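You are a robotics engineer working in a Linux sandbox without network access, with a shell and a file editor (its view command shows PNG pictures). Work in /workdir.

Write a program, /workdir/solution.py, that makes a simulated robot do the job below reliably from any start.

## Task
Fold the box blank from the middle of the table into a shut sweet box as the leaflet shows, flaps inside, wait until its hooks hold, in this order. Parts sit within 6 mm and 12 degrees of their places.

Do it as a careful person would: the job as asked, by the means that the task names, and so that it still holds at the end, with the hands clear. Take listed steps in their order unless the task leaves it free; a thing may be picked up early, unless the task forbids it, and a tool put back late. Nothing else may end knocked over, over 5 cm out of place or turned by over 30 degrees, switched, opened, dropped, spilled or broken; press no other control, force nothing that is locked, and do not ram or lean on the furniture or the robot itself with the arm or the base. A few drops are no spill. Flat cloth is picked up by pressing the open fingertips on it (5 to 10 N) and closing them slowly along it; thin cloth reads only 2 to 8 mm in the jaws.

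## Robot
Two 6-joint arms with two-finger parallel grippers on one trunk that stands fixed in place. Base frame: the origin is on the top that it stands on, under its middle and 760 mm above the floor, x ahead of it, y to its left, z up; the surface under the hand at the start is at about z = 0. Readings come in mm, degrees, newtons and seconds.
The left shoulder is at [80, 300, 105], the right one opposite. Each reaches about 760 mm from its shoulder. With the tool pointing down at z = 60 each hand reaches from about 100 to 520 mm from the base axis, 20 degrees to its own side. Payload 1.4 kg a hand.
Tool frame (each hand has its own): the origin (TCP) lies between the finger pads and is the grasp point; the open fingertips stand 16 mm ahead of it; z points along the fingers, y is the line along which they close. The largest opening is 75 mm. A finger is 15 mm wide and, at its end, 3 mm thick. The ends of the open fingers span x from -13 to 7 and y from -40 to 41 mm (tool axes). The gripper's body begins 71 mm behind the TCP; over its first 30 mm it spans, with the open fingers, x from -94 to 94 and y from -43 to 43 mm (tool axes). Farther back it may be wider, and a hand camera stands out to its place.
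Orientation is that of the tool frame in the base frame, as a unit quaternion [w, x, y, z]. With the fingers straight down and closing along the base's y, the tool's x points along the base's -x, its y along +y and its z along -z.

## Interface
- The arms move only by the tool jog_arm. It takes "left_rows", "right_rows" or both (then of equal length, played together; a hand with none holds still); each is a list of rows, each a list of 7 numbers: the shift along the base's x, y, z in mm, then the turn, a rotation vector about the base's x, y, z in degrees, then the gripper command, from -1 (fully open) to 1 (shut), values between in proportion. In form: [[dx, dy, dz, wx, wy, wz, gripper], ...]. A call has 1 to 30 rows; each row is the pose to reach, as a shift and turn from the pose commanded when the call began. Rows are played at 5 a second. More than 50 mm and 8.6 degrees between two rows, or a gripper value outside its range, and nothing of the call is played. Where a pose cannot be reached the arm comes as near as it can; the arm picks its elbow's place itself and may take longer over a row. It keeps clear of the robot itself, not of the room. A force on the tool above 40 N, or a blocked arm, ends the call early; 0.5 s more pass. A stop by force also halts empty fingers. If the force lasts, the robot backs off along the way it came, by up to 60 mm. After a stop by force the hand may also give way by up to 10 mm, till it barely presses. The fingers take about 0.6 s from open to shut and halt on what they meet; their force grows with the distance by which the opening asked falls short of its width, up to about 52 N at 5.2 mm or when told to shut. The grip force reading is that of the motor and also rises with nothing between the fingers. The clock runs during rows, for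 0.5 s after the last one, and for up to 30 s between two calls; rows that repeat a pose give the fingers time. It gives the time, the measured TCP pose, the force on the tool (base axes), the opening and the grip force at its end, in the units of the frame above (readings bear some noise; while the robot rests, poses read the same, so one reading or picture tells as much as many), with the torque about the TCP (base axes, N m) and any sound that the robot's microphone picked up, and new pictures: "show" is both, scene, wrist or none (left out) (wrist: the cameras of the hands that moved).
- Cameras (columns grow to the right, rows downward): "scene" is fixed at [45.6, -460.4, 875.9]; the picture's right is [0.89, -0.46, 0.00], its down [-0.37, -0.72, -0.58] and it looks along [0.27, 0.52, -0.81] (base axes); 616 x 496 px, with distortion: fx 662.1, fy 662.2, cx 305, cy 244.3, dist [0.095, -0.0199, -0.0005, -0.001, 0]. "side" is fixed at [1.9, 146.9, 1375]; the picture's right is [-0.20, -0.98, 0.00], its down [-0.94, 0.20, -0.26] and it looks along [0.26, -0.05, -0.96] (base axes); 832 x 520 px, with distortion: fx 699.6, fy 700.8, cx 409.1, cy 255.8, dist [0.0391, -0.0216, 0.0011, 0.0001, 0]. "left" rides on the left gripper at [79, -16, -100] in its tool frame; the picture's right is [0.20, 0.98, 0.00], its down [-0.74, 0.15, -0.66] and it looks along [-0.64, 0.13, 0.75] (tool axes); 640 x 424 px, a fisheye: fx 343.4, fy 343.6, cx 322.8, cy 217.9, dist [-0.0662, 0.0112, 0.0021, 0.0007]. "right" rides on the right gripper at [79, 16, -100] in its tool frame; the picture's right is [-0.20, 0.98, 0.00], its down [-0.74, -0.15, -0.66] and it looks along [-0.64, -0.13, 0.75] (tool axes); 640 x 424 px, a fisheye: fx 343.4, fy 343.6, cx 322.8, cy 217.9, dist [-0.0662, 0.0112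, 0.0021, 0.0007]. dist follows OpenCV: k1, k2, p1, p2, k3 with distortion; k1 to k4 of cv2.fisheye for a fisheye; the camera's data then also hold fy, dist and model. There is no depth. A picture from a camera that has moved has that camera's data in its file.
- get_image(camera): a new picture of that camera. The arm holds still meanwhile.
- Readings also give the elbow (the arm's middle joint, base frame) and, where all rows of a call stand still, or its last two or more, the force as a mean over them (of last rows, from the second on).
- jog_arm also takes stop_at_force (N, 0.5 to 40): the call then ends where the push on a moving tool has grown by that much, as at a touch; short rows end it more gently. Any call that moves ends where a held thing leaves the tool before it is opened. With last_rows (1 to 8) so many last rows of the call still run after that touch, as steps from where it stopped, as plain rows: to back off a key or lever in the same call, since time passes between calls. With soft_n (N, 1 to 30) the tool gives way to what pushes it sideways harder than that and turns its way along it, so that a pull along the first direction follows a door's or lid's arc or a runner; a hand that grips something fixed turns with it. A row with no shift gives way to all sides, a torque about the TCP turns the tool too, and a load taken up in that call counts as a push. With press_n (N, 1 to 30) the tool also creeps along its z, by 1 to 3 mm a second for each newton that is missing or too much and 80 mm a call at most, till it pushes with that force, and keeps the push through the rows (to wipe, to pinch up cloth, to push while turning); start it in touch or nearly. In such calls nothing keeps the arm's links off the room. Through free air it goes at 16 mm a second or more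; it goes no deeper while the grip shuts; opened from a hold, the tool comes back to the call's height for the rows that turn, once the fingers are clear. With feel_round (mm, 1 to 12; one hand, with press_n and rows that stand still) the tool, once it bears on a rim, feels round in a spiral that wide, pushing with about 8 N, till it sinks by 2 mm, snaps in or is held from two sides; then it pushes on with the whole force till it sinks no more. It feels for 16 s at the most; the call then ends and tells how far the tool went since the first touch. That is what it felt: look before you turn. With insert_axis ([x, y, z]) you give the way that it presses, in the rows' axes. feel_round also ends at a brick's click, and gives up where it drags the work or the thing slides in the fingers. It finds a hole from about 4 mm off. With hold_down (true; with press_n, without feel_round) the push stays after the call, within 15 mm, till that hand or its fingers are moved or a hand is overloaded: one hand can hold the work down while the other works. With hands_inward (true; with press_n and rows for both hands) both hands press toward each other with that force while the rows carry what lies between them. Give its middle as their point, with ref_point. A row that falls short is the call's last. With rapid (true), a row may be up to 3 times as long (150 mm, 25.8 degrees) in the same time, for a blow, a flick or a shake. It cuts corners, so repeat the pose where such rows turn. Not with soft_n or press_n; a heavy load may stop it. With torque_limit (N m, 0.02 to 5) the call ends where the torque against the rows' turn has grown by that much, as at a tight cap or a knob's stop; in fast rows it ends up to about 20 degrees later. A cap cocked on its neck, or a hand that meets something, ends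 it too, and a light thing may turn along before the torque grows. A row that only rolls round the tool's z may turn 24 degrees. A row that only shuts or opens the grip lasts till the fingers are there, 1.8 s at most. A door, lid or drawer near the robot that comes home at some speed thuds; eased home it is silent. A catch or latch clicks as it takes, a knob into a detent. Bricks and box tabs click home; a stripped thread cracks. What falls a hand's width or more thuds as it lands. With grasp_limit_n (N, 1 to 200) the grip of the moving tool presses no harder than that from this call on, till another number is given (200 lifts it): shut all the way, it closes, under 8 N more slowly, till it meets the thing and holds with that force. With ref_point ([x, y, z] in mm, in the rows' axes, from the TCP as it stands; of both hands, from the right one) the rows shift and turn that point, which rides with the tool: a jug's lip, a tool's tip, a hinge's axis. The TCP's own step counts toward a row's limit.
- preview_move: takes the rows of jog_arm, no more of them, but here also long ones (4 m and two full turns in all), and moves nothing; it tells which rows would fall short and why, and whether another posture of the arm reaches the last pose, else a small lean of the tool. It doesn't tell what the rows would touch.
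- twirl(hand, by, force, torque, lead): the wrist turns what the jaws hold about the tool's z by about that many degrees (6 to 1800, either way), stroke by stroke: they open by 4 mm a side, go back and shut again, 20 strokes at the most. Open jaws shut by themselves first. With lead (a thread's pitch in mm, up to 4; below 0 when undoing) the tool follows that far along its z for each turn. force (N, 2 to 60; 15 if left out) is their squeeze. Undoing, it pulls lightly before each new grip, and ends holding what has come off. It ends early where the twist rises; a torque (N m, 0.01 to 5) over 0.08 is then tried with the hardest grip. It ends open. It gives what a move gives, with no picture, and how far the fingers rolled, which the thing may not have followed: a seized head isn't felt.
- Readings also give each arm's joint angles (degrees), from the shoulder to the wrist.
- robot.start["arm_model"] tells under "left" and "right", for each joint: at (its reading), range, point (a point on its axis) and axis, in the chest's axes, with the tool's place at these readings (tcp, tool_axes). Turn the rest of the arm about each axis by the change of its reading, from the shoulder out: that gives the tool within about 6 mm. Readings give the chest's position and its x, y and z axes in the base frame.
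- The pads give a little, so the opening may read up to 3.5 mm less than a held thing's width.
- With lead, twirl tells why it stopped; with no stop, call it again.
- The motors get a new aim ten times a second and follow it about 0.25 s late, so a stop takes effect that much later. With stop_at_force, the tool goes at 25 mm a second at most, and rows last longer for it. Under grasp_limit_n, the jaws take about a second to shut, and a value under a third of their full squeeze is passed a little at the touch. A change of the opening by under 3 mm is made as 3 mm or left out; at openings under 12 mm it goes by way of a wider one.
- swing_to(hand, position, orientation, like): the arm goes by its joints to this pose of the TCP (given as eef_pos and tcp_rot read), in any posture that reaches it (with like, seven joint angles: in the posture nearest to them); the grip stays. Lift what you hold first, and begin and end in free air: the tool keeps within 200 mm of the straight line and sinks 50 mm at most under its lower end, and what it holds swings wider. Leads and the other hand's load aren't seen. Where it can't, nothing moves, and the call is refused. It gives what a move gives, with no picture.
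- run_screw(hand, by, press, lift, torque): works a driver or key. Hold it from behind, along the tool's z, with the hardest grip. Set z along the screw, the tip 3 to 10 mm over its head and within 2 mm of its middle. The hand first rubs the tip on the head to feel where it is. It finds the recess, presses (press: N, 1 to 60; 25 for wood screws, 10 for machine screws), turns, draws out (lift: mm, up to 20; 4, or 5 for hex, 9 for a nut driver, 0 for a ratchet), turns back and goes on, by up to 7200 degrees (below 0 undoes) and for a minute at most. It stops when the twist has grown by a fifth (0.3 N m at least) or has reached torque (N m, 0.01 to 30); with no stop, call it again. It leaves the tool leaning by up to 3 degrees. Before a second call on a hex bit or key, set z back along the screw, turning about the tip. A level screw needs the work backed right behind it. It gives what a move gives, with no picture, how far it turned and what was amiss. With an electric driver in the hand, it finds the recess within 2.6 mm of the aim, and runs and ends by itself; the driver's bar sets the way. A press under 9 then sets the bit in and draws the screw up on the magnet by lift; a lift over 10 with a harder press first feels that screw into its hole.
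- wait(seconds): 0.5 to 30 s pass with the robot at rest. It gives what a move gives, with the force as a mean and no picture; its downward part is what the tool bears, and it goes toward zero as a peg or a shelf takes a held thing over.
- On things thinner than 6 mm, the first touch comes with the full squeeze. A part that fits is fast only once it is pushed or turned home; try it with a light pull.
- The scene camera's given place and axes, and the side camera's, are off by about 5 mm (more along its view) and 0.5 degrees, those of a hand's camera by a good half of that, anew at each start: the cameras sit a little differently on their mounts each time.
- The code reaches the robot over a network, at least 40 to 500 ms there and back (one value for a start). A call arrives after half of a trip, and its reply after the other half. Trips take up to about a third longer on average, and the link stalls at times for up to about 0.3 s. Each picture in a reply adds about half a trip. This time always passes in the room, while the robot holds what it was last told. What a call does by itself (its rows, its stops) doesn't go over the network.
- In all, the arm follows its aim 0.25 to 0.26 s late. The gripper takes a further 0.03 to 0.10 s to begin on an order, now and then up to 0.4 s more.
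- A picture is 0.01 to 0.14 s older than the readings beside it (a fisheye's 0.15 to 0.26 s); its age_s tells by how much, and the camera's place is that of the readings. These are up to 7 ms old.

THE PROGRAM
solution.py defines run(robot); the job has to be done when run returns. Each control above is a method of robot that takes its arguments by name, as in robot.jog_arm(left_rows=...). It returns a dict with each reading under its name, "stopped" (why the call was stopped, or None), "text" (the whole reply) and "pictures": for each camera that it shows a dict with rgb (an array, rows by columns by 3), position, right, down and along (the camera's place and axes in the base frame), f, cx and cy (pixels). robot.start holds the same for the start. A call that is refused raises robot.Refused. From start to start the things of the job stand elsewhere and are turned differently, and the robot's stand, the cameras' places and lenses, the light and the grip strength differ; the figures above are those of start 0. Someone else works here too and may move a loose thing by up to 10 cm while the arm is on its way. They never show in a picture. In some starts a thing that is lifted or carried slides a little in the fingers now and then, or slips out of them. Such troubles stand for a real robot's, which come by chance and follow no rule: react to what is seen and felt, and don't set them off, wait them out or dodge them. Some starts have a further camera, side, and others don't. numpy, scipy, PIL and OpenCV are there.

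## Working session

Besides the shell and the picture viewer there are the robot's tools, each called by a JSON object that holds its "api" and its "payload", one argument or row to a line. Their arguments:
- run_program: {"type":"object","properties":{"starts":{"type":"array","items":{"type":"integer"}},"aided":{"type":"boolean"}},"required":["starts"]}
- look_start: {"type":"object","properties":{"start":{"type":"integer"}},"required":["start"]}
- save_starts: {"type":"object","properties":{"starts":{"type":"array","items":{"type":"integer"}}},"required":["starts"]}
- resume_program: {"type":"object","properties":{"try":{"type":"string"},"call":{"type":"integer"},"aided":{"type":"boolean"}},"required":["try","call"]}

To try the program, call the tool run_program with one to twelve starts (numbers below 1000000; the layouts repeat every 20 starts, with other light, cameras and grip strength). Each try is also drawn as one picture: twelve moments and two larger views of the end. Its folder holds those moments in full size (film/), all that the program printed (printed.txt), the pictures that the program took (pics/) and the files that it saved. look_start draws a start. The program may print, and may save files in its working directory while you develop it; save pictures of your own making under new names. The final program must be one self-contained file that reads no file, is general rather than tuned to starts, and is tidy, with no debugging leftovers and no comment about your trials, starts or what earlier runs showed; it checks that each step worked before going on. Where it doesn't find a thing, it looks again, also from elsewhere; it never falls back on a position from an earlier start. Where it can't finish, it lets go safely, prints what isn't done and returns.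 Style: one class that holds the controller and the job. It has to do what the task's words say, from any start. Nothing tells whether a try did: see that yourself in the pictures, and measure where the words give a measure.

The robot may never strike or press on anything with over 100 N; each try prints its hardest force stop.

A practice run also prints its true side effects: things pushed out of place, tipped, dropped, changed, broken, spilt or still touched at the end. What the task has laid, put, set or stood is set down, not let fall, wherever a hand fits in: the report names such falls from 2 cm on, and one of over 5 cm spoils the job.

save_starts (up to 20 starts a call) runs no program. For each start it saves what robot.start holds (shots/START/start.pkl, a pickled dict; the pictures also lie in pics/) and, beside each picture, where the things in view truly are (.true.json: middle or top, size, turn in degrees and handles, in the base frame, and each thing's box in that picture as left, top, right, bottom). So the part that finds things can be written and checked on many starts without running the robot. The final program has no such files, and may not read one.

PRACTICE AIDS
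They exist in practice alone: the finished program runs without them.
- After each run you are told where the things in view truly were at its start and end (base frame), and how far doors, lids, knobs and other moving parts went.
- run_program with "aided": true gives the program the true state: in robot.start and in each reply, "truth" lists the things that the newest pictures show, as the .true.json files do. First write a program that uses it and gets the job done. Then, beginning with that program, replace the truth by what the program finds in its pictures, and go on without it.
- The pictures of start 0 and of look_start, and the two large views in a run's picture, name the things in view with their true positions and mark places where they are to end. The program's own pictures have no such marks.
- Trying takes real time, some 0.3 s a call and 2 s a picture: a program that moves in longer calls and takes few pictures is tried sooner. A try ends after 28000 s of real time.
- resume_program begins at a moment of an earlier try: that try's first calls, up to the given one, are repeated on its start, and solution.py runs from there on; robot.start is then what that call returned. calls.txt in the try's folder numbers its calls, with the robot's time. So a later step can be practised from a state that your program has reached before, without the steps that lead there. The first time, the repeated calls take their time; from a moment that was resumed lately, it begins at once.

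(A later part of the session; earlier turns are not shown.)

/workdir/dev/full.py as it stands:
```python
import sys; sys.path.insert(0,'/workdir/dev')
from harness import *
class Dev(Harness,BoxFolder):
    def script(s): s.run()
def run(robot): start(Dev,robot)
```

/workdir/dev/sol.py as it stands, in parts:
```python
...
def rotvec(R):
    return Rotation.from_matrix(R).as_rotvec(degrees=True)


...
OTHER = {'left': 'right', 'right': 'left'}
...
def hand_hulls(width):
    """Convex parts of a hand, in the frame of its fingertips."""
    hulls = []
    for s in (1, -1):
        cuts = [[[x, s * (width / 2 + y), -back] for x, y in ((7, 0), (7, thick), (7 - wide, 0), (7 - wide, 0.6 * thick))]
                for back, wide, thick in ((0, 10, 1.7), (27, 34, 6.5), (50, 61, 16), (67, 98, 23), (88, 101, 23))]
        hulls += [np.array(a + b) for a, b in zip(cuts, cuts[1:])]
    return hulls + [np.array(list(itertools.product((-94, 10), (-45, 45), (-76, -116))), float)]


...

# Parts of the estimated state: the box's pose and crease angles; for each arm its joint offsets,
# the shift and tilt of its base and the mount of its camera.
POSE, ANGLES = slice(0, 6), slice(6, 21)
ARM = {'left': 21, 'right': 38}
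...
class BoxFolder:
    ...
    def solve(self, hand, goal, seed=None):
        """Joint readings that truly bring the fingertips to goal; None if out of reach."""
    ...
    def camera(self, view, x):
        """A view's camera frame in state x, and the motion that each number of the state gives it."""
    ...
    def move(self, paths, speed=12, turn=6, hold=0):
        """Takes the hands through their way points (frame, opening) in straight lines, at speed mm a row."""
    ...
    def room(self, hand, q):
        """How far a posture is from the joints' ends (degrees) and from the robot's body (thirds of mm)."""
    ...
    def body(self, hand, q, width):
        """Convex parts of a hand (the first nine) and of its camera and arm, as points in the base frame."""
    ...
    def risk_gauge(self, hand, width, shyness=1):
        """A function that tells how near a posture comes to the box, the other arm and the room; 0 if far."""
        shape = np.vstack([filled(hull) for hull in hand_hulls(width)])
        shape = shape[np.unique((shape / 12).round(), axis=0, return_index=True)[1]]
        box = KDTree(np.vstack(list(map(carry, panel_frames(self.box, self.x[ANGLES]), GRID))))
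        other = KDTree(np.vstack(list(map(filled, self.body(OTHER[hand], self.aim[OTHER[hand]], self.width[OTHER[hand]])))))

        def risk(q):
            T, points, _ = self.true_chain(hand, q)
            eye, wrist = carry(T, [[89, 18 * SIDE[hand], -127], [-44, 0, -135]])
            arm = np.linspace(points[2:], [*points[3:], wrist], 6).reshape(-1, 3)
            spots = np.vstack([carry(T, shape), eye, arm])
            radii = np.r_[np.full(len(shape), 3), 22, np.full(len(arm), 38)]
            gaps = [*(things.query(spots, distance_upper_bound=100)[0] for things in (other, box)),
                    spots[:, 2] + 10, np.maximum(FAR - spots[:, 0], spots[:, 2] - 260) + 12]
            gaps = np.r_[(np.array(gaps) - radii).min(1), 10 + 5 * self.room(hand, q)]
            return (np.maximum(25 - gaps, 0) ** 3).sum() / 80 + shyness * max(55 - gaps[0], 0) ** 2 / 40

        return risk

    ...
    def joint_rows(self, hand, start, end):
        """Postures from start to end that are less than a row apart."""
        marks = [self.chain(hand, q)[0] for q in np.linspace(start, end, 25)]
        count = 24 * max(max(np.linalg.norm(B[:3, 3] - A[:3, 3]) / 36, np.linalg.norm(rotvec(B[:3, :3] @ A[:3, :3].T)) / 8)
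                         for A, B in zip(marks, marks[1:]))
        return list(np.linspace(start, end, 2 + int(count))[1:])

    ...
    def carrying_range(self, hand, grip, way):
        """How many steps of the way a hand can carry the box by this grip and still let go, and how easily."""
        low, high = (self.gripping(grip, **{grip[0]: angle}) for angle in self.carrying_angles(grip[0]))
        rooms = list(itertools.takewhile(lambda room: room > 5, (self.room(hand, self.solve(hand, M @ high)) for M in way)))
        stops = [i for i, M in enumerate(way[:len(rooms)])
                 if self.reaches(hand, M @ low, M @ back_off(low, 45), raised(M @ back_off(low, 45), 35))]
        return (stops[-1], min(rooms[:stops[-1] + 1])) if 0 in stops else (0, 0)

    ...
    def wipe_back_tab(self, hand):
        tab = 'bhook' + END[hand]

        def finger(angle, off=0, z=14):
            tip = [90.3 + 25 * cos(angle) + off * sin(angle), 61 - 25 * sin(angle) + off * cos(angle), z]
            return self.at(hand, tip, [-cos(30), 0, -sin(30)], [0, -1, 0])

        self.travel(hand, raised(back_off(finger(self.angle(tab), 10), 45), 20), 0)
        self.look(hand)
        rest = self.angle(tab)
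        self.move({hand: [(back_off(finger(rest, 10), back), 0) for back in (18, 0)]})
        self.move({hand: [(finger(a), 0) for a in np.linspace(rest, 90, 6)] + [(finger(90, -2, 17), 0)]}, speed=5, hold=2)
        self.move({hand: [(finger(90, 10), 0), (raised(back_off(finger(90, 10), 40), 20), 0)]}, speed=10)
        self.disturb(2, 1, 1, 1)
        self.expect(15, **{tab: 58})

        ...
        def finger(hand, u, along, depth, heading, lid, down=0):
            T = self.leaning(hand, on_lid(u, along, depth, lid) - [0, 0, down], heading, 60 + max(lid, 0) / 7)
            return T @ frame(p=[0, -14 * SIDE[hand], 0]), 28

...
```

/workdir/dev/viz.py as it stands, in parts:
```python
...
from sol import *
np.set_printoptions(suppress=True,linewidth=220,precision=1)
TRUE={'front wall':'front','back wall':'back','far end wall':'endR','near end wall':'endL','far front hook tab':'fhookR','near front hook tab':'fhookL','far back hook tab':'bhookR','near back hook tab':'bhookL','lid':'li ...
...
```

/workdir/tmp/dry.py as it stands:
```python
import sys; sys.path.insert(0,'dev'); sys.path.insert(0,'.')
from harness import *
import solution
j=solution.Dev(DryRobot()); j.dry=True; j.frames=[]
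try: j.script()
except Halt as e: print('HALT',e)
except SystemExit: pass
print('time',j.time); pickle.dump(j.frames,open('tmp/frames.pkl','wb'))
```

```bash
cd /workdir && python - <<'EOF'
s=open('dev/sol.py').read()
def rep(a,b):
    global s
    assert s.count(a)==1,(s.count(a),a)
    s=s.replace(a,b)
rep("POSE, ANGLES = slice(0, 6), slice(6, 21)","ANGLES = slice(6, 21)")
rep("""# Parts of the estimated state: the box's pose and crease angles; for each arm its joint offsets,
# the shift and tilt of its base and the mount of its camera.""","""# The estimated state: the box's tilts, yaw and place; its crease angles; for each arm its joint offsets,
# the shift and tilt of its base and the mount of its camera.""")
rep("""        cuts = [[[x, s * (width / 2 + y), -back] for x, y in ((7, 0), (7, thick), (7 - wide, 0), (7 - wide, 0.6 * thick))]
""","""        cuts = [[[x, s * (width / 2 + y), -back]
                 for x, y in ((7, 0), (7, thick), (7 - wide, 0), (7 - wide, 0.6 * thick))]
""")
rep("""        other = KDTree(np.vstack(list(map(filled, self.body(OTHER[hand], self.aim[OTHER[hand]], self.width[OTHER[hand]])))))
""","""        parts = self.body(OTHER[hand], self.aim[OTHER[hand]], self.width[OTHER[hand]])
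        other = KDTree(np.vstack(list(map(filled, parts))))
""")
rep("""        count = 24 * max(max(np.linalg.norm(B[:3, 3] - A[:3, 3]) / 36, np.linalg.norm(rotvec(B[:3, :3] @ A[:3, :3].T)) / 8)
                         for A, B in zip(marks, marks[1:]))
""","""        count = 24 * max(max(np.linalg.norm(B[:3, 3] - A[:3, 3]) / 36,
                             np.linalg.norm(rotvec(B[:3, :3] @ A[:3, :3].T)) / 8) for A, B in zip(marks, marks[1:]))
""")
rep("""        rooms = list(itertools.takewhile(lambda room: room > 5, (self.room(hand, self.solve(hand, M @ high)) for M in way)))
""","""        rooms = (self.room(hand, self.solve(hand, M @ high)) for M in way)
        rooms = list(itertools.takewhile(lambda room: room > 5, rooms))
""")
rep("""        self.move({hand: [(finger(a), 0) for a in np.linspace(rest, 90, 6)] + [(finger(90, -2, 17), 0)]}, speed=5, hold=2)
""","""        self.move({hand: [(finger(a), 0) for a in np.linspace(rest, 90, 6)] + [(finger(90, -2, 17), 0)]},
                  speed=5, hold=2)
""")
open('dev/sol.py','w').write(s)
s=open('dev/viz.py').read()
if 'POSE=' not in s: open('dev/viz.py','w').write(s.replace("np.set_printoptions","POSE=slice(0,6)\nnp.set_printoptions",1))
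EOF
cp dev/full.py solution.py; AT=9,290,-110 python tmp/dry.py 2>&1 | tail -3 | cut -c1-150; cp dev/sol.py dev/sol_v7.py; cp dev/sol.py solution.py; python -c "import solution"
```

```text
Could not shut the lid: the crease "lid" is seen at 85 degrees only.
== #0 HALT step 9: the crease "lid" is seen at 85 degrees only
time 395.50000000000085
```

{"api": "run_program", "payload": {
  "starts": [1000,1021,1042,1064,1087,1108,1132,1153,1176,1199]
}}

```text
start 1000: the program ran to its end; ended at 525 s after 234 calls; force stops 0; side effects: none; picture: runs/049_start1000/film.png
truly, at the start (base frame, mm): box blank middle [290.0, -10.0, 1.0], turned -81.0 degrees; far front hook tab middle [426.0, 342.0, 26.0], turned to 20.0 degrees (shut 90.0, open 0.0); far lid corner tab middle [359.0, 224.0, 14.0], turned to 16.0 degrees (shut 90.0, open 0.0); far front hook tab middle [355.0, 400.0, 12.0], turned to -0.0 degrees (shut 90.0, open 0.0); far end wall middle [478.0, 396.0, 25.0], turned to 22.0 degrees (shut 90.0, open 0.0); front wall middle [342.0, 408.0, 20.0], turned to 13.0 degrees (shut 90.0, open 0.0); near lid corner tab middle [343.0, 399.0, 3.0], turned to 0.0 degrees (shut 90.0, open 0.0); near lid corner tab middle [334.0, 395.0, 2.0], turned to 0.0 degrees (shut 90.0, open 0.0); near lid corner tab middle [337.0, 410.0, 4.0], turned to 0.0 degrees (shut 90.0, open 0.0); mobile phone middle [311.0, -378.0, 5.0], turned -93.0 degrees; far lid side flap middle [367.0, 161.0, 11.0], turned to 33.9 degrees (shut 90.0, open 0.0); near lid corner tab middle [300.0, 392.0, 1.0], turned to 0.0 degrees (shut 90.0, open 0.0); tuck flap middle [256.0, 210.0, 9.0], turned to 34.0 degrees (shut 90.0, open 0.0); box blank middle [392.0, 468.0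, 16.0], turned -130.0 degrees; near lid side flap middle [603.0, -261.0, 139.0], turned to 88.7 degrees (shut 90.0, open 0.0); front wall middle [322.0, 462.0, 14.0], turned to -0.0 degrees (shut 90.0, open 0.0)
truly, at the end (base frame, mm): box blank middle [269.0, -12.0, 1.0], turned 178.0 degrees; far front hook tab middle [426.0, 342.0, 26.0], turned to 20.0 degrees (shut 90.0, open 0.0); far end wall middle [478.0, 396.0, 25.0], turned to 22.0 degrees (shut 90.0, open 0.0); far front hook tab middle [355.0, 400.0, 12.0], turned to -0.0 degrees (shut 90.0, open 0.0); front wall middle [342.0, 408.0, 20.0], turned to 13.0 degrees (shut 90.0, open 0.0); mobile phone middle [311.0, -378.0, 5.0], turned -93.0 degrees; near lid corner tab middle [343.0, 399.0, 3.0], turned to 0.0 degrees (shut 90.0, open 0.0); phone side key middle [326.0, -417.0, 5.0], slid to -0.0 (shut 0.0, open 1.0); near lid corner tab middle [334.0, 395.0, 2.0], turned to 0.0 degrees (shut 90.0, open 0.0); near lid corner tab middle [337.0, 410.0, 4.0], turned to 0.0 degrees (shut 90.0, open 0.0); box blank middle [392.0, 468.0, 16.0], turned -130.0 degrees; near lid corner tab middle [300.0, 392.0, 1.0], turned to 0.0 degrees (shut 90.0, open 0.0); front wall middle [322.0, 462.0, 14.0], turned to -0.0 degrees (shut 90.0, open 0.0); far back hook tab middle [523.0, 458.0, 23.0], turned to 22.0 degrees (shut 90.0, open 0.0); near lid side flap middle [603.0, -261.0, 139.0], turned to 88.7 degrees (shut 90.0, open 0.0); near lid side flap middle [599.0, -431.0, 138.0], turned to 88.7 degrees (shut 90.0, open 0.0)
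truly, parts that move: far front hook tab turns from 90 (shut) to 0 (open) degrees: 20 at the start, 20 to 20 on the way, 20 at the end; far lid corner tab turns from 90 (shut) to 0 (open) degrees: 16 at the start, 15 to 115.9 on the way, 89 at the end; far front hook tab turns from 90 (shut) to 0 (open) degrees: -0 at the start, -0 to -0 on the way, -0 at the end; far end wall turns from 90 (shut) to 0 (open) degrees: 22 at the start, 22 to 90.3 on the way, 22 at the end; front wall turns from 90 (shut) to 0 (open) degrees: 13 at the start, 13 to 13 on the way, 13 at the end; near lid corner tab turns from 90 (shut) to 0 (open) degrees: 0 at the start, 0 to 0 on the way, 0 at the end; near lid corner tab turns from 90 (shut) to 0 (open) degrees: 0 at the start, 0 to 0 on the way, 0 at the end; near lid corner tab turns from 90 (shut) to 0 (open) degrees: 0 at the start, 0 to 0 on the way, 0 at the end
The box is folded and shut.

start 1021: the program ran to its end; ended at 478 s after 234 calls; force stops 0; side effects: none; picture: runs/049_start1021/film.png
truly, at the start (base frame, mm): box blank middle [290.0, -60.0, 1.0], turned -81.0 degrees; far front hook tab middle [426.0, 292.0, 26.0], turned to 20.0 degrees (shut 90.0, open 0.0); front wall middle [342.0, 358.0, 20.0], turned to 13.0 degrees (shut 90.0, open 0.0); far end wall middle [478.0, 346.0, 25.0], turned to 22.0 degrees (shut 90.0, open 0.0); near lid corner tab middle [343.0, 349.0, 3.0], turned to 0.0 degrees (shut 90.0, open 0.0); near lid corner tab middle [334.0, 345.0, 2.0], turned to 0.0 degrees (shut 90.0, open 0.0); box blank middle [392.0, 418.0, 16.0], turned -130.0 degrees; near lid corner tab middle [300.0, 342.0, 1.0], turned to 0.0 degrees (shut 90.0, open 0.0); far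 lid corner tab middle [359.0, 174.0, 14.0], turned to 16.0 degrees (shut 90.0, open 0.0); front wall middle [322.0, 412.0, 14.0], turned to -0.0 degrees (shut 90.0, open 0.0); far back hook tab middle [523.0, 408.0, 23.0], turned to 22.0 degrees (shut 90.0, open 0.0); mobile phone middle [311.0, -428.0, 5.0], turned -93.0 degrees; near lid side flap middle [603.0, -311.0, 139.0], turned to 88.7 degrees (shut 90.0, open 0.0); far lid side flap middle [558.0, -161.0, 137.0], turned to 88.7 degrees (shut 90.0, open 0.0); box blank middle [377.0, 469.0, 15.0], turned -134.0 degrees; near front hook tab middle [264.0, 428.0, 30.0], turned to 36.0 degrees (shut 90.0, open 0.0)
truly, at the end (base frame, mm): box blank middle [285.0, -14.0, 1.0], turned 179.0 degrees; far front hook tab middle [426.0, 292.0, 26.0], turned to 20.0 degrees (shut 90.0, open 0.0); front wall middle [342.0, 358.0, 20.0], turned to 13.0 degrees (shut 90.0, open 0.0); far end wall middle [478.0, 346.0, 25.0], turned to 22.0 degrees (shut 90.0, open 0.0); near lid corner tab middle [343.0, 349.0, 3.0], turned to 0.0 degrees (shut 90.0, open 0.0); box blank middle [392.0, 418.0, 16.0], turned -130.0 degrees; near lid corner tab middle [334.0, 345.0, 2.0], turned to 0.0 degrees (shut 90.0, open 0.0); front wall middle [322.0, 412.0, 14.0], turned to -0.0 degrees (shut 90.0, open 0.0); near lid corner tab middle [300.0, 342.0, 1.0], turned to 0.0 degrees (shut 90.0, open 0.0); box blank middle [377.0, 469.0, 15.0], turned -134.0 degrees; far back hook tab middle [523.0, 408.0, 23.0], turned to 22.0 degrees (shut 90.0, open 0.0); mobile phone middle [311.0, -428.0, 5.0], turned -93.0 degrees; near lid side flap middle [603.0, -311.0, 139.0], turned to 88.7 degrees (shut 90.0, open 0.0); near front hook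 tab middle [264.0, 428.0, 30.0], turned to 36.0 degrees (shut 90.0, open 0.0); front wall middle [283.0, 431.0, 12.0], turned to -0.1 degrees (shut 90.0, open 0.0); back wall middle [443.0, 478.0, 17.0], turned to -0.7 degrees (shut 90.0, open 0.0)
truly, parts that move: far front hook tab turns from 90 (shut) to 0 (open) degrees: 20 at the start, 1 to 90.5 on the way, 20 at the end; front wall turns from 90 (shut) to 0 (open) degrees: 13 at the start, 13 to 13 on the way, 13 at the end; far end wall turns from 90 (shut) to 0 (open) degrees: 22 at the start, 22 to 90.2 on the way, 22 at the end; near lid corner tab turns from 90 (shut) to 0 (open) degrees: 0 at the start, 0 to 0 on the way, 0 at the end; near lid corner tab turns from 90 (shut) to 0 (open) degrees: 0 at the start, 0 to 0 on the way, 0 at the end; near lid corner tab turns from 90 (shut) to 0 (open) degrees: 0 at the start, 0 to 0 on the way, 0 at the end; far lid corner tab turns from 90 (shut) to 0 (open) degrees: 16 at the start, 15.1 to 116.1 on the way, 89 at the end; front wall turns from 90 (shut) to 0 (open) degrees: -0 at the start, -0 to -0 on the way, -0 at the end
The box is folded and shut.

start 1042: the program ran to its end; ended at 497 s after 234 calls; force stops 0; side effects: none; picture: runs/049_start1042/film.png
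truly, at the start (base frame, mm): box blank middle [340.0, -10.0, 1.0], turned -81.0 degrees; far lid corner tab middle [409.0, 224.0, 14.0], turned to 16.0 degrees (shut 90.0, open 0.0); far front hook tab middle [476.0, 342.0, 26.0], turned to 20.0 degrees (shut 90.0, open 0.0); far front hook tab middle [405.0, 400.0, 12.0], turned to -0.0 degrees (shut 90.0, open 0.0); front wall middle [392.0, 408.0, 20.0], turned to 13.0 degrees (shut 90.0, open 0.0); near lid corner tab middle [384.0, 395.0, 2.0], turned to 0.0 degrees (shut 90.0, open 0.0); near lid corner tab middle [393.0, 399.0, 3.0], turned to 0.0 degrees (shut 90.0, open 0.0); mobile phone middle [361.0, -378.0, 5.0], turned -93.0 degrees; near lid corner tab middle [350.0, 392.0, 1.0], turned to 0.0 degrees (shut 90.0, open 0.0); near lid corner tab middle [387.0, 410.0, 4.0], turned to 0.0 degrees (shut 90.0, open 0.0); tuck flap middle [306.0, 210.0, 9.0], turned to 34.0 degrees (shut 90.0, open 0.0); far lid side flap middle [417.0, 161.0, 11.0], turned to 33.9 degrees (shut 90.0, open 0.0); phone side key middle [376.0, -417.0, 5.0], slid to -0.0 (shut 0.0, open 1.0); far end wall middle [528.0, 396.0, 25.0], turned to 22.0 degrees (shut 90.0, open 0.0); front wall middle [372.0, 462.0, 14.0], turned to -0.0 degrees (shut 90.0, open 0.0); box blank middle [442.0, 468.0, 16.0], turned -130.0 degrees
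truly, at the end (base frame, mm): box blank middle [291.0, -25.0, 1.0], turned 179.0 degrees; far front hook tab middle [476.0, 342.0, 26.0], turned to 20.0 degrees (shut 90.0, open 0.0); mobile phone middle [361.0, -378.0, 5.0], turned -93.0 degrees; front wall middle [392.0, 408.0, 20.0], turned to 13.0 degrees (shut 90.0, open 0.0); far front hook tab middle [405.0, 400.0, 12.0], turned to -0.0 degrees (shut 90.0, open 0.0); phone side key middle [376.0, -417.0, 5.0], slid to -0.0 (shut 0.0, open 1.0); near lid corner tab middle [393.0, 399.0, 3.0], turned to 0.0 degrees (shut 90.0, open 0.0); near lid corner tab middle [384.0, 395.0, 2.0], turned to 0.0 degrees (shut 90.0, open 0.0); near lid corner tab middle [387.0, 410.0, 4.0], turned to 0.0 degrees (shut 90.0, open 0.0); near lid corner tab middle [350.0, 392.0, 1.0], turned to 0.0 degrees (shut 90.0, open 0.0); far end wall middle [528.0, 396.0, 25.0], turned to 22.0 degrees (shut 90.0, open 0.0); front wall middle [372.0, 462.0, 14.0], turned to -0.0 degrees (shut 90.0, open 0.0); box blank middle [442.0, 468.0, 16.0], turned -130.0 degrees; near front hook tab middle [314.0, 478.0, 30.0], turned to 36.0 degrees (shut 90.0, open 0.0); front wall middle [333.0, 481.0, 12.0], turned to -0.1 degrees (shut 90.0, open 0.0); tuck flap middle [332.0, 483.0, 3.0], turned to 0.0 degrees (shut 90.0, open 0.0)
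truly, parts that move: far lid corner tab turns from 90 (shut) to 0 (open) degrees: 16 at the start, 15 to 116.8 on the way, 89 at the end; far front hook tab turns from 90 (shut) to 0 (open) degrees: 20 at the start, 20 to 20 on the way, 20 at the end; far front hook tab turns from 90 (shut) to 0 (open) degrees: -0 at the start, -0 to -0 on the way, -0 at the end; front wall turns from 90 (shut) to 0 (open) degrees: 13 at the start, 13 to 13 on the way, 13 at the end; near lid corner tab turns from 90 (shut) to 0 (open) degrees: 0 at the start, 0 to 0 on the way, 0 at the end; near lid corner tab turns from 90 (shut) to 0 (open) degrees: 0 at the start, 0 to 0 on the way, 0 at the end; near lid corner tab turns from 90 (shut) to 0 (open) degrees: 0 at the start, 0 to 0 on the way, 0 at the end; near lid corner tab turns from 90 (shut) to 0 (open) degrees: 0 at the start, 0 to 0 on the way, 0 at the end
The box is folded and shut.

start 1064: the program ran to its end; ended at 664 s after 298 calls; force stops 0; side effects: none; picture: runs/049_start1064/film.png
truly, at the start (base frame, mm): box blank middle [290.0, -110.0, 1.0], turned -81.0 degrees; far front hook tab middle [426.0, 242.0, 26.0], turned to 20.0 degrees (shut 90.0, open 0.0); front wall middle [342.0, 308.0, 20.0], turned to 13.0 degrees (shut 90.0, open 0.0); far end wall middle [478.0, 296.0, 25.0], turned to 22.0 degrees (shut 90.0, open 0.0); box blank middle [392.0, 368.0, 16.0], turned -130.0 degrees; near lid corner tab middle [343.0, 299.0, 3.0], turned to 0.0 degrees (shut 90.0, open 0.0); near lid corner tab middle [334.0, 295.0, 2.0], turned to 0.0 degrees (shut 90.0, open 0.0); front wall middle [322.0, 362.0, 14.0], turned to -0.0 degrees (shut 90.0, open 0.0); near lid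 corner tab middle [300.0, 292.0, 1.0], turned to 0.0 degrees (shut 90.0, open 0.0); box blank middle [377.0, 419.0, 15.0], turned -134.0 degrees; far front hook tab middle [406.0, -159.0, 20.0], turned to 10.0 degrees (shut 90.0, open 0.0); far back hook tab middle [523.0, 358.0, 23.0], turned to 22.0 degrees (shut 90.0, open 0.0); back wall middle [443.0, 428.0, 17.0], turned to -0.7 degrees (shut 90.0, open 0.0); far lid side flap middle [558.0, -211.0, 137.0], turned to 88.7 degrees (shut 90.0, open 0.0); front wall middle [283.0, 381.0, 12.0], turned to -0.1 degrees (shut 90.0, open 0.0); near front hook tab middle [264.0, 378.0, 30.0], turned to 36.0 degrees (shut 90.0, open 0.0)
truly, at the end (base frame, mm): box blank middle [269.0, -10.0, 1.0], turned -179.0 degrees; box blank middle [392.0, 368.0, 16.0], turned -130.0 degrees; front wall middle [342.0, 308.0, 20.0], turned to 13.0 degrees (shut 90.0, open 0.0); front wall middle [322.0, 362.0, 14.0], turned to -0.0 degrees (shut 90.0, open 0.0); far end wall middle [478.0, 296.0, 25.0], turned to 22.0 degrees (shut 90.0, open 0.0); near lid corner tab middle [343.0, 299.0, 3.0], turned to 0.0 degrees (shut 90.0, open 0.0); far front hook tab middle [426.0, 242.0, 26.0], turned to 20.0 degrees (shut 90.0, open 0.0); box blank middle [377.0, 419.0, 15.0], turned -134.0 degrees; near lid corner tab middle [334.0, 295.0, 2.0], turned to 0.0 degrees (shut 90.0, open 0.0); back wall middle [443.0, 428.0, 17.0], turned to -0.7 degrees (shut 90.0, open 0.0); near front hook tab middle [264.0, 378.0, 30.0], turned to 36.0 degrees (shut 90.0, open 0.0); near lid corner tab middle [300.0, 292.0, 1.0], turned to 0.0 degrees (shut 90.0, open 0.0); near end wall middle [308.0, 438.0, 29.0], turned to 32.0 degrees (shut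 90.0, open 0.0); front wall middle [283.0, 381.0, 12.0], turned to -0.1 degrees (shut 90.0, open 0.0); far back hook tab middle [523.0, 358.0, 23.0], turned to 22.0 degrees (shut 90.0, open 0.0); tuck flap middle [271.0, 378.0, 2.0], turned to 0.0 degrees (shut 90.0, open 0.0)
truly, parts that move: far front hook tab turns from 90 (shut) to 0 (open) degrees: 20 at the start, 20 to 20 on the way, 20 at the end; front wall turns from 90 (shut) to 0 (open) degrees: 13 at the start, 13 to 13 on the way, 13 at the end; far end wall turns from 90 (shut) to 0 (open) degrees: 22 at the start, 22 to 90 on the way, 22 at the end; near lid corner tab turns from 90 (shut) to 0 (open) degrees: 0 at the start, 0 to 0 on the way, 0 at the end; near lid corner tab turns from 90 (shut) to 0 (open) degrees: 0 at the start, 0 to 0 on the way, 0 at the end; front wall turns from 90 (shut) to 0 (open) degrees: -0 at the start, -0 to -0 on the way, -0 at the end; near lid corner tab turns from 90 (shut) to 0 (open) degrees: 0 at the start, 0 to 0 on the way, 0 at the end; far front hook tab turns from 90 (shut) to 0 (open) degrees: 10 at the start, 10 to 10 on the way, 10 at the end
Could not raise the walls: the right hand finds no way to [ 407. -150.   79.].
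The box is folded and shut.

start 1087: the program ran to its end; ended at 501 s after 234 calls; force stops 0; side effects: none; picture: runs/049_start1087/film.png
truly, at the start (base frame, mm): box blank middle [290.0, -10.0, 1.0], turned -81.0 degrees; far front hook tab middle [426.0, 342.0, 26.0], turned to 20.0 degrees (shut 90.0, open 0.0); far lid corner tab middle [359.0, 224.0, 14.0], turned to 16.0 degrees (shut 90.0, open 0.0); far end wall middle [478.0, 396.0, 25.0], turned to 22.0 degrees (shut 90.0, open 0.0); front wall middle [342.0, 408.0, 20.0], turned to 13.0 degrees (shut 90.0, open 0.0); near lid corner tab middle [343.0, 399.0, 3.0], turned to 0.0 degrees (shut 90.0, open 0.0); mobile phone middle [311.0, -378.0, 5.0], turned -93.0 degrees; near lid corner tab middle [334.0, 395.0, 2.0], turned to 0.0 degrees (shut 90.0, open 0.0); near lid corner tab middle [337.0, 410.0, 4.0], turned to 0.0 degrees (shut 90.0, open 0.0); far lid side flap middle [367.0, 161.0, 11.0], turned to 33.9 degrees (shut 90.0, open 0.0); near lid corner tab middle [300.0, 392.0, 1.0], turned to 0.0 degrees (shut 90.0, open 0.0); box blank middle [392.0, 468.0, 16.0], turned -130.0 degrees; tuck flap middle [256.0, 210.0, 9.0], turned to 34.0 degrees (shut 90.0, open 0.0); near lid side flap middle [603.0, -261.0, 139.0], turned to 88.7 degrees (shut 90.0, open 0.0); front wall middle [322.0, 462.0, 14.0], turned to -0.0 degrees (shut 90.0, open 0.0); far back hook tab middle [523.0, 458.0, 23.0], turned to 22.0 degrees (shut 90.0, open 0.0)
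truly, at the end (base frame, mm): box blank middle [275.0, -11.0, 1.0], turned -180.0 degrees; far front hook tab middle [426.0, 342.0, 26.0], turned to 20.0 degrees (shut 90.0, open 0.0); front wall middle [342.0, 408.0, 20.0], turned to 13.0 degrees (shut 90.0, open 0.0); near lid corner tab middle [343.0, 399.0, 3.0], turned to 0.0 degrees (shut 90.0, open 0.0); near lid corner tab middle [334.0, 395.0, 2.0], turned to 0.0 degrees (shut 90.0, open 0.0); far end wall middle [478.0, 396.0, 25.0], turned to 22.0 degrees (shut 90.0, open 0.0); mobile phone middle [311.0, -378.0, 5.0], turned -93.0 degrees; near lid corner tab middle [300.0, 392.0, 1.0], turned to 0.0 degrees (shut 90.0, open 0.0); phone side key middle [326.0, -417.0, 5.0], slid to -0.0 (shut 0.0, open 1.0); box blank middle [392.0, 468.0, 16.0], turned -130.0 degrees; front wall middle [322.0, 462.0, 14.0], turned to -0.0 degrees (shut 90.0, open 0.0); near lid side flap middle [603.0, -261.0, 139.0], turned to 88.7 degrees (shut 90.0, open 0.0); near front hook tab middle [264.0, 478.0, 30.0], turned to 36.0 degrees (shut 90.0, open 0.0); front wall middle [283.0, 481.0, 12.0], turned to -0.1 degrees (shut 90.0, open 0.0); far back hook tab middle [523.0, 458.0, 23.0], turned to 22.0 degrees (shut 90.0, open 0.0); box blank middle [377.0, 519.0, 15.0], turned -134.0 degrees
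truly, parts that move: far front hook tab turns from 90 (shut) to 0 (open) degrees: 20 at the start, 0.2 to 90.5 on the way, 20 at the end; far lid corner tab turns from 90 (shut) to 0 (open) degrees: 16 at the start, 15 to 116.2 on the way, 89 at the end; far end wall turns from 90 (shut) to 0 (open) degrees: 22 at the start, 22 to 90.5 on the way, 22 at the end; front wall turns from 90 (shut) to 0 (open) degrees: 13 at the start, 13 to 13 on the way, 13 at the end; near lid corner tab turns from 90 (shut) to 0 (open) degrees: 0 at the start, 0 to 0 on the way, 0 at the end; near lid corner tab turns from 90 (shut) to 0 (open) degrees: 0 at the start, 0 to 0 on the way, 0 at the end; near lid corner tab turns from 90 (shut) to 0 (open) degrees: 0 at the start, 0 to 0 on the way, 0 at the end; far lid side flap turns from 90 (shut) to 0 (open) degrees: 33.9 at the start, 18 to 97.4 on the way, 88.6 at the end
The box is folded and shut.

start 1108: the program ran to its end; ended at 506 s after 234 calls; force stops 0; side effects: none; picture: runs/049_start1108/film.png
truly, at the start (base frame, mm): box blank middle [290.0, -110.0, 1.0], turned -81.0 degrees; far front hook tab middle [426.0, 242.0, 26.0], turned to 20.0 degrees (shut 90.0, open 0.0); front wall middle [342.0, 308.0, 20.0], turned to 13.0 degrees (shut 90.0, open 0.0); far end wall middle [478.0, 296.0, 25.0], turned to 22.0 degrees (shut 90.0, open 0.0); box blank middle [392.0, 368.0, 16.0], turned -130.0 degrees; near lid corner tab middle [334.0, 295.0, 2.0], turned to 0.0 degrees (shut 90.0, open 0.0); front wall middle [322.0, 362.0, 14.0], turned to -0.0 degrees (shut 90.0, open 0.0); near lid corner tab middle [300.0, 292.0, 1.0], turned to 0.0 degrees (shut 90.0, open 0.0); box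 blank middle [377.0, 419.0, 15.0], turned -134.0 degrees; far back hook tab middle [523.0, 358.0, 23.0], turned to 22.0 degrees (shut 90.0, open 0.0); far front hook tab middle [406.0, -159.0, 20.0], turned to 10.0 degrees (shut 90.0, open 0.0); back wall middle [443.0, 428.0, 17.0], turned to -0.7 degrees (shut 90.0, open 0.0); far lid side flap middle [558.0, -211.0, 137.0], turned to 88.7 degrees (shut 90.0, open 0.0); front wall middle [283.0, 381.0, 12.0], turned to -0.1 degrees (shut 90.0, open 0.0); near front hook tab middle [264.0, 378.0, 30.0], turned to 36.0 degrees (shut 90.0, open 0.0); box blank middle [344.0, 432.0, 14.0], turned -140.0 degrees
truly, at the end (base frame, mm): box blank middle [279.0, -8.0, 1.0], turned -177.0 degrees; box blank middle [392.0, 368.0, 16.0], turned -130.0 degrees; front wall middle [342.0, 308.0, 20.0], turned to 13.0 degrees (shut 90.0, open 0.0); far end wall middle [458.0, 340.0, 15.0], turned to -0.0 degrees (shut 90.0, open 0.0); far end wall middle [478.0, 296.0, 25.0], turned to 22.0 degrees (shut 90.0, open 0.0); far front hook tab middle [426.0, 242.0, 26.0], turned to 20.0 degrees (shut 90.0, open 0.0); near lid corner tab middle [343.0, 299.0, 3.0], turned to 0.0 degrees (shut 90.0, open 0.0); near lid corner tab middle [334.0, 295.0, 2.0], turned to 0.0 degrees (shut 90.0, open 0.0); back wall middle [443.0, 428.0, 17.0], turned to -0.7 degrees (shut 90.0, open 0.0); far back hook tab middle [523.0, 358.0, 23.0], turned to 22.0 degrees (shut 90.0, open 0.0); near lid corner tab middle [300.0, 292.0, 1.0], turned to 0.0 degrees (shut 90.0, open 0.0); near end wall middle [308.0, 438.0, 29.0], turned to 32.0 degrees (shut 90.0, open 0.0); front wall middle [283.0, 381.0, 12.0], turned to -0.1 degrees (shut 90.0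, open 0.0); near front hook tab middle [264.0, 378.0, 30.0], turned to 36.0 degrees (shut 90.0, open 0.0); near end wall middle [504.0, 391.0, 1.0], turned to 0.0 degrees (shut 90.0, open 0.0); near lid side flap middle [516.0, 397.0, 13.0], turned to -0.0 degrees (shut 90.0, open 0.0)
truly, parts that move: far front hook tab turns from 90 (shut) to 0 (open) degrees: 20 at the start, 20 to 20 on the way, 20 at the end; front wall turns from 90 (shut) to 0 (open) degrees: 13 at the start, 13 to 13 on the way, 13 at the end; far end wall turns from 90 (shut) to 0 (open) degrees: 22 at the start, 22 to 90.4 on the way, 89.7 at the end; near lid corner tab turns from 90 (shut) to 0 (open) degrees: 0 at the start, 0 to 0 on the way, 0 at the end; front wall turns from 90 (shut) to 0 (open) degrees: -0 at the start, -0 to -0 on the way, -0 at the end; near lid corner tab turns from 90 (shut) to 0 (open) degrees: 0 at the start, 0 to 0 on the way, 0 at the end; far back hook tab turns from 90 (shut) to 0 (open) degrees: 22 at the start, 0.5 to 90.6 on the way, 22 at the end; far front hook tab turns from 90 (shut) to 0 (open) degrees: 10 at the start, 10 to 10 on the way, 10 at the end
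The box is folded and shut.

start 1132: the program ran to its end; ended at 492 s after 234 calls; force stops 0; side effects: none; picture: runs/049_start1132/film.png
truly, at the start (base frame, mm): box blank middle [340.0, -60.0, 1.0], turned -81.0 degrees; front wall middle [392.0, 358.0, 20.0], turned to 13.0 degrees (shut 90.0, open 0.0); far front hook tab middle [476.0, 292.0, 26.0], turned to 20.0 degrees (shut 90.0, open 0.0); near lid corner tab middle [393.0, 349.0, 3.0], turned to 0.0 degrees (shut 90.0, open 0.0); near lid corner tab middle [384.0, 345.0, 2.0], turned to 0.0 degrees (shut 90.0, open 0.0); near lid corner tab middle [350.0, 342.0, 1.0], turned to 0.0 degrees (shut 90.0, open 0.0); front wall middle [372.0, 412.0, 14.0], turned to -0.0 degrees (shut 90.0, open 0.0); far lid corner tab middle [409.0, 174.0, 14.0], turned to 16.0 degrees (shut 90.0, open 0.0); box blank middle [442.0, 418.0, 16.0], turned -130.0 degrees; far end wall middle [528.0, 346.0, 25.0], turned to 22.0 degrees (shut 90.0, open 0.0); near front hook tab middle [314.0, 428.0, 30.0], turned to 36.0 degrees (shut 90.0, open 0.0); mobile phone middle [361.0, -428.0, 5.0], turned -93.0 degrees; front wall middle [333.0, 431.0, 12.0], turned to -0.1 degrees (shut 90.0, open 0.0); tuck flap middle [321.0, 428.0, 2.0], turned to 0.0 degrees (shut 90.0, open 0.0); tuck flap middle [306.0, 160.0, 9.0], turned to 34.0 degrees (shut 90.0, open 0.0); box blank middle [427.0, 469.0, 15.0], turned -134.0 degrees
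truly, at the end (base frame, mm): box blank middle [283.0, -9.0, 1.0], turned 179.0 degrees; front wall middle [392.0, 358.0, 20.0], turned to 13.0 degrees (shut 90.0, open 0.0); far front hook tab middle [405.0, 350.0, 12.0], turned to -0.0 degrees (shut 90.0, open 0.0); near lid corner tab middle [393.0, 349.0, 3.0], turned to 0.0 degrees (shut 90.0, open 0.0); far front hook tab middle [476.0, 292.0, 26.0], turned to 20.0 degrees (shut 90.0, open 0.0); near lid corner tab middle [387.0, 360.0, 4.0], turned to 0.0 degrees (shut 90.0, open 0.0); near lid corner tab middle [384.0, 345.0, 2.0], turned to 0.0 degrees (shut 90.0, open 0.0); near lid corner tab middle [350.0, 342.0, 1.0], turned to 0.0 degrees (shut 90.0, open 0.0); front wall middle [372.0, 412.0, 14.0], turned to -0.0 degrees (shut 90.0, open 0.0); box blank middle [442.0, 418.0, 16.0], turned -130.0 degrees; far end wall middle [528.0, 346.0, 25.0], turned to 22.0 degrees (shut 90.0, open 0.0); near front hook tab middle [314.0, 428.0, 30.0], turned to 36.0 degrees (shut 90.0, open 0.0); mobile phone middle [361.0, -428.0, 5.0], turned -93.0 degrees; front wall middle [333.0, 431.0, 12.0], turned to -0.1 degrees (shut 90.0, open 0.0); box blank middle [427.0, 469.0, 15.0], turned -134.0 degrees; near end wall middle [358.0, 488.0, 29.0], turned to 32.0 degrees (shut 90.0, open 0.0)
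truly, parts that move: front wall turns from 90 (shut) to 0 (open) degrees: 13 at the start, 13 to 13 on the way, 13 at the end; far front hook tab turns from 90 (shut) to 0 (open) degrees: 20 at the start, 1.1 to 90.5 on the way, 88.9 at the end; near lid corner tab turns from 90 (shut) to 0 (open) degrees: 0 at the start, 0 to 0 on the way, 0 at the end; near lid corner tab turns from 90 (shut) to 0 (open) degrees: 0 at the start, 0 to 0 on the way, 0 at the end; near lid corner tab turns from 90 (shut) to 0 (open) degrees: 0 at the start, 0 to 0 on the way, 0 at the end; front wall turns from 90 (shut) to 0 (open) degrees: -0 at the start, -0 to -0 on the way, -0 at the end; far lid corner tab turns from 90 (shut) to 0 (open) degrees: 16 at the start, 15.1 to 116.7 on the way, 89 at the end; far end wall turns from 90 (shut) to 0 (open) degrees: 22 at the start, 22 to 90.5 on the way, 22 at the end
The box is folded and shut.

start 1153: the program ran to its end; ended at 528 s after 234 calls; force stops 0; side effects: none; picture: runs/049_start1153/film.png
truly, at the start (base frame, mm): box blank middle [290.0, -110.0, 1.0], turned -81.0 degrees; far front hook tab middle [426.0, 242.0, 26.0], turned to 20.0 degrees (shut 90.0, open 0.0); front wall middle [342.0, 308.0, 20.0], turned to 13.0 degrees (shut 90.0, open 0.0); far front hook tab middle [355.0, 300.0, 12.0], turned to -0.0 degrees (shut 90.0, open 0.0); far end wall middle [478.0, 296.0, 25.0], turned to 22.0 degrees (shut 90.0, open 0.0); box blank middle [392.0, 368.0, 16.0], turned -130.0 degrees; near lid corner tab middle [343.0, 299.0, 3.0], turned to 0.0 degrees (shut 90.0, open 0.0); near lid corner tab middle [337.0, 310.0, 4.0], turned to 0.0 degrees (shut 90.0, open 0.0); near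 lid corner tab middle [334.0, 295.0, 2.0], turned to 0.0 degrees (shut 90.0, open 0.0); front wall middle [322.0, 362.0, 14.0], turned to -0.0 degrees (shut 90.0, open 0.0); near lid corner tab middle [300.0, 292.0, 1.0], turned to 0.0 degrees (shut 90.0, open 0.0); box blank middle [377.0, 419.0, 15.0], turned -134.0 degrees; far back hook tab middle [523.0, 358.0, 23.0], turned to 22.0 degrees (shut 90.0, open 0.0); far front hook tab middle [406.0, -159.0, 20.0], turned to 10.0 degrees (shut 90.0, open 0.0); back wall middle [443.0, 428.0, 17.0], turned to -0.7 degrees (shut 90.0, open 0.0); far lid side flap middle [558.0, -211.0, 137.0], turned to 88.7 degrees (shut 90.0, open 0.0)
truly, at the end (base frame, mm): box blank middle [252.0, -16.0, 1.0], turned -178.0 degrees; box blank middle [392.0, 368.0, 16.0], turned -130.0 degrees; front wall middle [342.0, 308.0, 20.0], turned to 13.0 degrees (shut 90.0, open 0.0); far front hook tab middle [355.0, 300.0, 12.0], turned to -0.0 degrees (shut 90.0, open 0.0); far end wall middle [478.0, 296.0, 25.0], turned to 22.0 degrees (shut 90.0, open 0.0); far front hook tab middle [426.0, 242.0, 26.0], turned to 20.0 degrees (shut 90.0, open 0.0); near lid corner tab middle [337.0, 310.0, 4.0], turned to 0.0 degrees (shut 90.0, open 0.0); near lid corner tab middle [343.0, 299.0, 3.0], turned to 0.0 degrees (shut 90.0, open 0.0); front wall middle [322.0, 362.0, 14.0], turned to -0.0 degrees (shut 90.0, open 0.0); near lid corner tab middle [334.0, 295.0, 2.0], turned to 0.0 degrees (shut 90.0, open 0.0); back wall middle [443.0, 428.0, 17.0], turned to -0.7 degrees (shut 90.0, open 0.0); far back hook tab middle [523.0, 358.0, 23.0], turned to 22.0 degrees (shut 90.0, open 0.0); near lid corner tab middle [300.0, 292.0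, 1.0], turned to 0.0 degrees (shut 90.0, open 0.0); near front hook tab middle [264.0, 378.0, 30.0], turned to 36.0 degrees (shut 90.0, open 0.0); front wall middle [283.0, 381.0, 12.0], turned to -0.1 degrees (shut 90.0, open 0.0); near end wall middle [308.0, 438.0, 29.0], turned to 32.0 degrees (shut 90.0, open 0.0)
truly, parts that move: far front hook tab turns from 90 (shut) to 0 (open) degrees: 20 at the start, 20 to 20 on the way, 20 at the end; front wall turns from 90 (shut) to 0 (open) degrees: 13 at the start, 13 to 13 on the way, 13 at the end; far front hook tab turns from 90 (shut) to 0 (open) degrees: -0 at the start, -0 to -0 on the way, -0 at the end; far end wall turns from 90 (shut) to 0 (open) degrees: 22 at the start, 22 to 91 on the way, 22 at the end; near lid corner tab turns from 90 (shut) to 0 (open) degrees: 0 at the start, 0 to 0 on the way, 0 at the end; near lid corner tab turns from 90 (shut) to 0 (open) degrees: 0 at the start, 0 to 0 on the way, 0 at the end; near lid corner tab turns from 90 (shut) to 0 (open) degrees: 0 at the start, 0 to 0 on the way, 0 at the end; front wall turns from 90 (shut) to 0 (open) degrees: -0 at the start, -0 to -0 on the way, -0 at the end
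The box is folded and shut.

start 1176: the program ran to its end; ended at 514 s after 234 calls; force stops 0; side effects: none; picture: runs/049_start1176/film.png
truly, at the start (base frame, mm): box blank middle [340.0, -10.0, 1.0], turned -81.0 degrees; far lid corner tab middle [409.0, 224.0, 14.0], turned to 16.0 degrees (shut 90.0, open 0.0); far front hook tab middle [476.0, 342.0, 26.0], turned to 20.0 degrees (shut 90.0, open 0.0); mobile phone middle [361.0, -378.0, 5.0], turned -93.0 degrees; front wall middle [392.0, 408.0, 20.0], turned to 13.0 degrees (shut 90.0, open 0.0); far front hook tab middle [405.0, 400.0, 12.0], turned to -0.0 degrees (shut 90.0, open 0.0); near lid corner tab middle [384.0, 395.0, 2.0], turned to 0.0 degrees (shut 90.0, open 0.0); near lid corner tab middle [393.0, 399.0, 3.0], turned to 0.0 degrees (shut 90.0, open 0.0); near lid corner tab middle [350.0, 392.0, 1.0], turned to 0.0 degrees (shut 90.0, open 0.0); near lid corner tab middle [387.0, 410.0, 4.0], turned to 0.0 degrees (shut 90.0, open 0.0); tuck flap middle [306.0, 210.0, 9.0], turned to 34.0 degrees (shut 90.0, open 0.0); far lid side flap middle [417.0, 161.0, 11.0], turned to 33.9 degrees (shut 90.0, open 0.0); far end wall middle [528.0, 396.0, 25.0], turned to 22.0 degrees (shut 90.0, open 0.0); front wall middle [372.0, 462.0, 14.0], turned to -0.0 degrees (shut 90.0, open 0.0); box blank middle [442.0, 468.0, 16.0], turned -130.0 degrees; lid middle [316.0, 145.0, 1.0], turned to 1.0 degrees (shut 90.0, open 0.0)
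truly, at the end (base frame, mm): box blank middle [274.0, -7.0, 1.0], turned 178.0 degrees; far front hook tab middle [476.0, 342.0, 26.0], turned to 20.0 degrees (shut 90.0, open 0.0); front wall middle [392.0, 408.0, 20.0], turned to 13.0 degrees (shut 90.0, open 0.0); far front hook tab middle [405.0, 400.0, 12.0], turned to -0.0 degrees (shut 90.0, open 0.0); mobile phone middle [361.0, -378.0, 5.0], turned -93.0 degrees; near lid corner tab middle [384.0, 395.0, 2.0], turned to 0.0 degrees (shut 90.0, open 0.0); near lid corner tab middle [393.0, 399.0, 3.0], turned to 0.0 degrees (shut 90.0, open 0.0); near lid corner tab middle [387.0, 410.0, 4.0], turned to 0.0 degrees (shut 90.0, open 0.0); near lid corner tab middle [350.0, 392.0, 1.0], turned to 0.0 degrees (shut 90.0, open 0.0); front wall middle [372.0, 462.0, 14.0], turned to -0.0 degrees (shut 90.0, open 0.0); far end wall middle [528.0, 396.0, 25.0], turned to 22.0 degrees (shut 90.0, open 0.0); box blank middle [442.0, 468.0, 16.0], turned -130.0 degrees; near front hook tab middle [314.0, 478.0, 30.0], turned to 36.0 degrees (shut 90.0, open 0.0); front wall middle [333.0, 481.0, 12.0], turned to -0.1 degrees (shut 90.0, open 0.0); tuck flap middle [332.0, 483.0, 3.0], turned to 0.0 degrees (shut 90.0, open 0.0); tuck flap middle [321.0, 478.0, 2.0], turned to 0.0 degrees (shut 90.0, open 0.0)
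truly, parts that move: far lid corner tab turns from 90 (shut) to 0 (open) degrees: 16 at the start, 15 to 116.4 on the way, 89 at the end; far front hook tab turns from 90 (shut) to 0 (open) degrees: 20 at the start, 20 to 20 on the way, 20 at the end; front wall turns from 90 (shut) to 0 (open) degrees: 13 at the start, 13 to 13 on the way, 13 at the end; far front hook tab turns from 90 (shut) to 0 (open) degrees: -0 at the start, -0 to -0 on the way, -0 at the end; near lid corner tab turns from 90 (shut) to 0 (open) degrees: 0 at the start, 0 to 0 on the way, 0 at the end; near lid corner tab turns from 90 (shut) to 0 (open) degrees: 0 at the start, 0 to 0 on the way, 0 at the end; near lid corner tab turns from 90 (shut) to 0 (open) degrees: 0 at the start, 0 to 0 on the way, 0 at the end; near lid corner tab turns from 90 (shut) to 0 (open) degrees: 0 at the start, 0 to 0 on the way, 0 at the end
The box is folded and shut.

start 1199: the program ran to its end; ended at 477 s after 234 calls; force stops 0; side effects: none; picture: runs/049_start1199/film.png
truly, at the start (base frame, mm): box blank middle [290.0, -10.0, 1.0], turned -81.0 degrees; far front hook tab middle [426.0, 342.0, 26.0], turned to 20.0 degrees (shut 90.0, open 0.0); far lid corner tab middle [359.0, 224.0, 14.0], turned to 16.0 degrees (shut 90.0, open 0.0); far front hook tab middle [355.0, 400.0, 12.0], turned to -0.0 degrees (shut 90.0, open 0.0); front wall middle [342.0, 408.0, 20.0], turned to 13.0 degrees (shut 90.0, open 0.0); far end wall middle [478.0, 396.0, 25.0], turned to 22.0 degrees (shut 90.0, open 0.0); near lid corner tab middle [343.0, 399.0, 3.0], turned to 0.0 degrees (shut 90.0, open 0.0); mobile phone middle [311.0, -378.0, 5.0], turned -93.0 degrees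; near lid corner tab middle [334.0, 395.0, 2.0], turned to 0.0 degrees (shut 90.0, open 0.0); near lid corner tab middle [337.0, 410.0, 4.0], turned to 0.0 degrees (shut 90.0, open 0.0); far lid side flap middle [367.0, 161.0, 11.0], turned to 33.9 degrees (shut 90.0, open 0.0); near lid corner tab middle [300.0, 392.0, 1.0], turned to 0.0 degrees (shut 90.0, open 0.0); tuck flap middle [256.0, 210.0, 9.0], turned to 34.0 degrees (shut 90.0, open 0.0); box blank middle [392.0, 468.0, 16.0], turned -130.0 degrees; near lid side flap middle [603.0, -261.0, 139.0], turned to 88.7 degrees (shut 90.0, open 0.0); front wall middle [322.0, 462.0, 14.0], turned to -0.0 degrees (shut 90.0, open 0.0)
truly, at the end (base frame, mm): box blank middle [276.0, -7.0, 1.0], turned 179.0 degrees; far front hook tab middle [426.0, 342.0, 26.0], turned to 20.0 degrees (shut 90.0, open 0.0); front wall middle [342.0, 408.0, 20.0], turned to 13.0 degrees (shut 90.0, open 0.0); far front hook tab middle [355.0, 400.0, 12.0], turned to -0.0 degrees (shut 90.0, open 0.0); far end wall middle [478.0, 396.0, 25.0], turned to 22.0 degrees (shut 90.0, open 0.0); near lid corner tab middle [343.0, 399.0, 3.0], turned to 0.0 degrees (shut 90.0, open 0.0); near lid corner tab middle [334.0, 395.0, 2.0], turned to 0.0 degrees (shut 90.0, open 0.0); near lid corner tab middle [337.0, 410.0, 4.0], turned to 0.0 degrees (shut 90.0, open 0.0); mobile phone middle [311.0, -378.0, 5.0], turned -93.0 degrees; near lid corner tab middle [300.0, 392.0, 1.0], turned to 0.0 degrees (shut 90.0, open 0.0); phone side key middle [326.0, -417.0, 5.0], slid to -0.0 (shut 0.0, open 1.0); box blank middle [392.0, 468.0, 16.0], turned -130.0 degrees; front wall middle [322.0, 462.0, 14.0], turned to -0.0 degrees (shut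 90.0, open 0.0); near lid side flap middle [603.0, -261.0, 139.0], turned to 88.7 degrees (shut 90.0, open 0.0); far back hook tab middle [523.0, 458.0, 23.0], turned to 22.0 degrees (shut 90.0, open 0.0); near front hook tab middle [264.0, 478.0, 30.0], turned to 36.0 degrees (shut 90.0, open 0.0)
truly, parts that move: far front hook tab turns from 90 (shut) to 0 (open) degrees: 20 at the start, 20 to 20 on the way, 20 at the end; far lid corner tab turns from 90 (shut) to 0 (open) degrees: 16 at the start, 15.1 to 115.4 on the way, 89 at the end; far front hook tab turns from 90 (shut) to 0 (open) degrees: -0 at the start, -0 to -0 on the way, -0 at the end; front wall turns from 90 (shut) to 0 (open) degrees: 13 at the start, 13 to 13 on the way, 13 at the end; far end wall turns from 90 (shut) to 0 (open) degrees: 22 at the start, 22 to 90.1 on the way, 22 at the end; near lid corner tab turns from 90 (shut) to 0 (open) degrees: 0 at the start, 0 to 0 on the way, 0 at the end; near lid corner tab turns from 90 (shut) to 0 (open) degrees: 0 at the start, 0 to 0 on the way, 0 at the end; near lid corner tab turns from 90 (shut) to 0 (open) degrees: 0 at the start, 0 to 0 on the way, 0 at the end
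The box is folded and shut.
```

```bash
cd /workdir && ls runs/049_start1064 runs/049_start1064/film && cat > tmp/ends.py <<'EOF'
import sys,glob,cv2,numpy as np
ims=[]
for d in [d for p in sys.argv[1:] for d in sorted(glob.glob('runs/'+p))]:
    row=[]
    for f in sorted(glob.glob(d+'/pics/*.png'))[-4:]:
        im=cv2.imread(f)[10:290,130:510]; g=np.log(.5)/np.log(np.clip(im.mean()/255,.1,.5))
        row.append((255*(im/255)**g).astype(np.uint8))
    row=np.hstack(row); cv2.putText(row,d.split('start')[1],(4,24),0,.8,(0,255,255),2); ims.append(row)
cv2.imwrite('tmp/m.png',np.vstack(ims))
EOF
python tmp/ends.py '049_start10*'
```

```text
runs/049_start1064:
calls.txt
film
film.png
pics
printed.txt
solution.py

runs/049_start1064/film:
00_0s.png
01_38s.png
02_83s.png
03_110s.png
04_142s.png
05_177s.png
06_231s.png
07_288s.png
08_360s.png
09_448s.png
10_562s.png
11_664s.png
```

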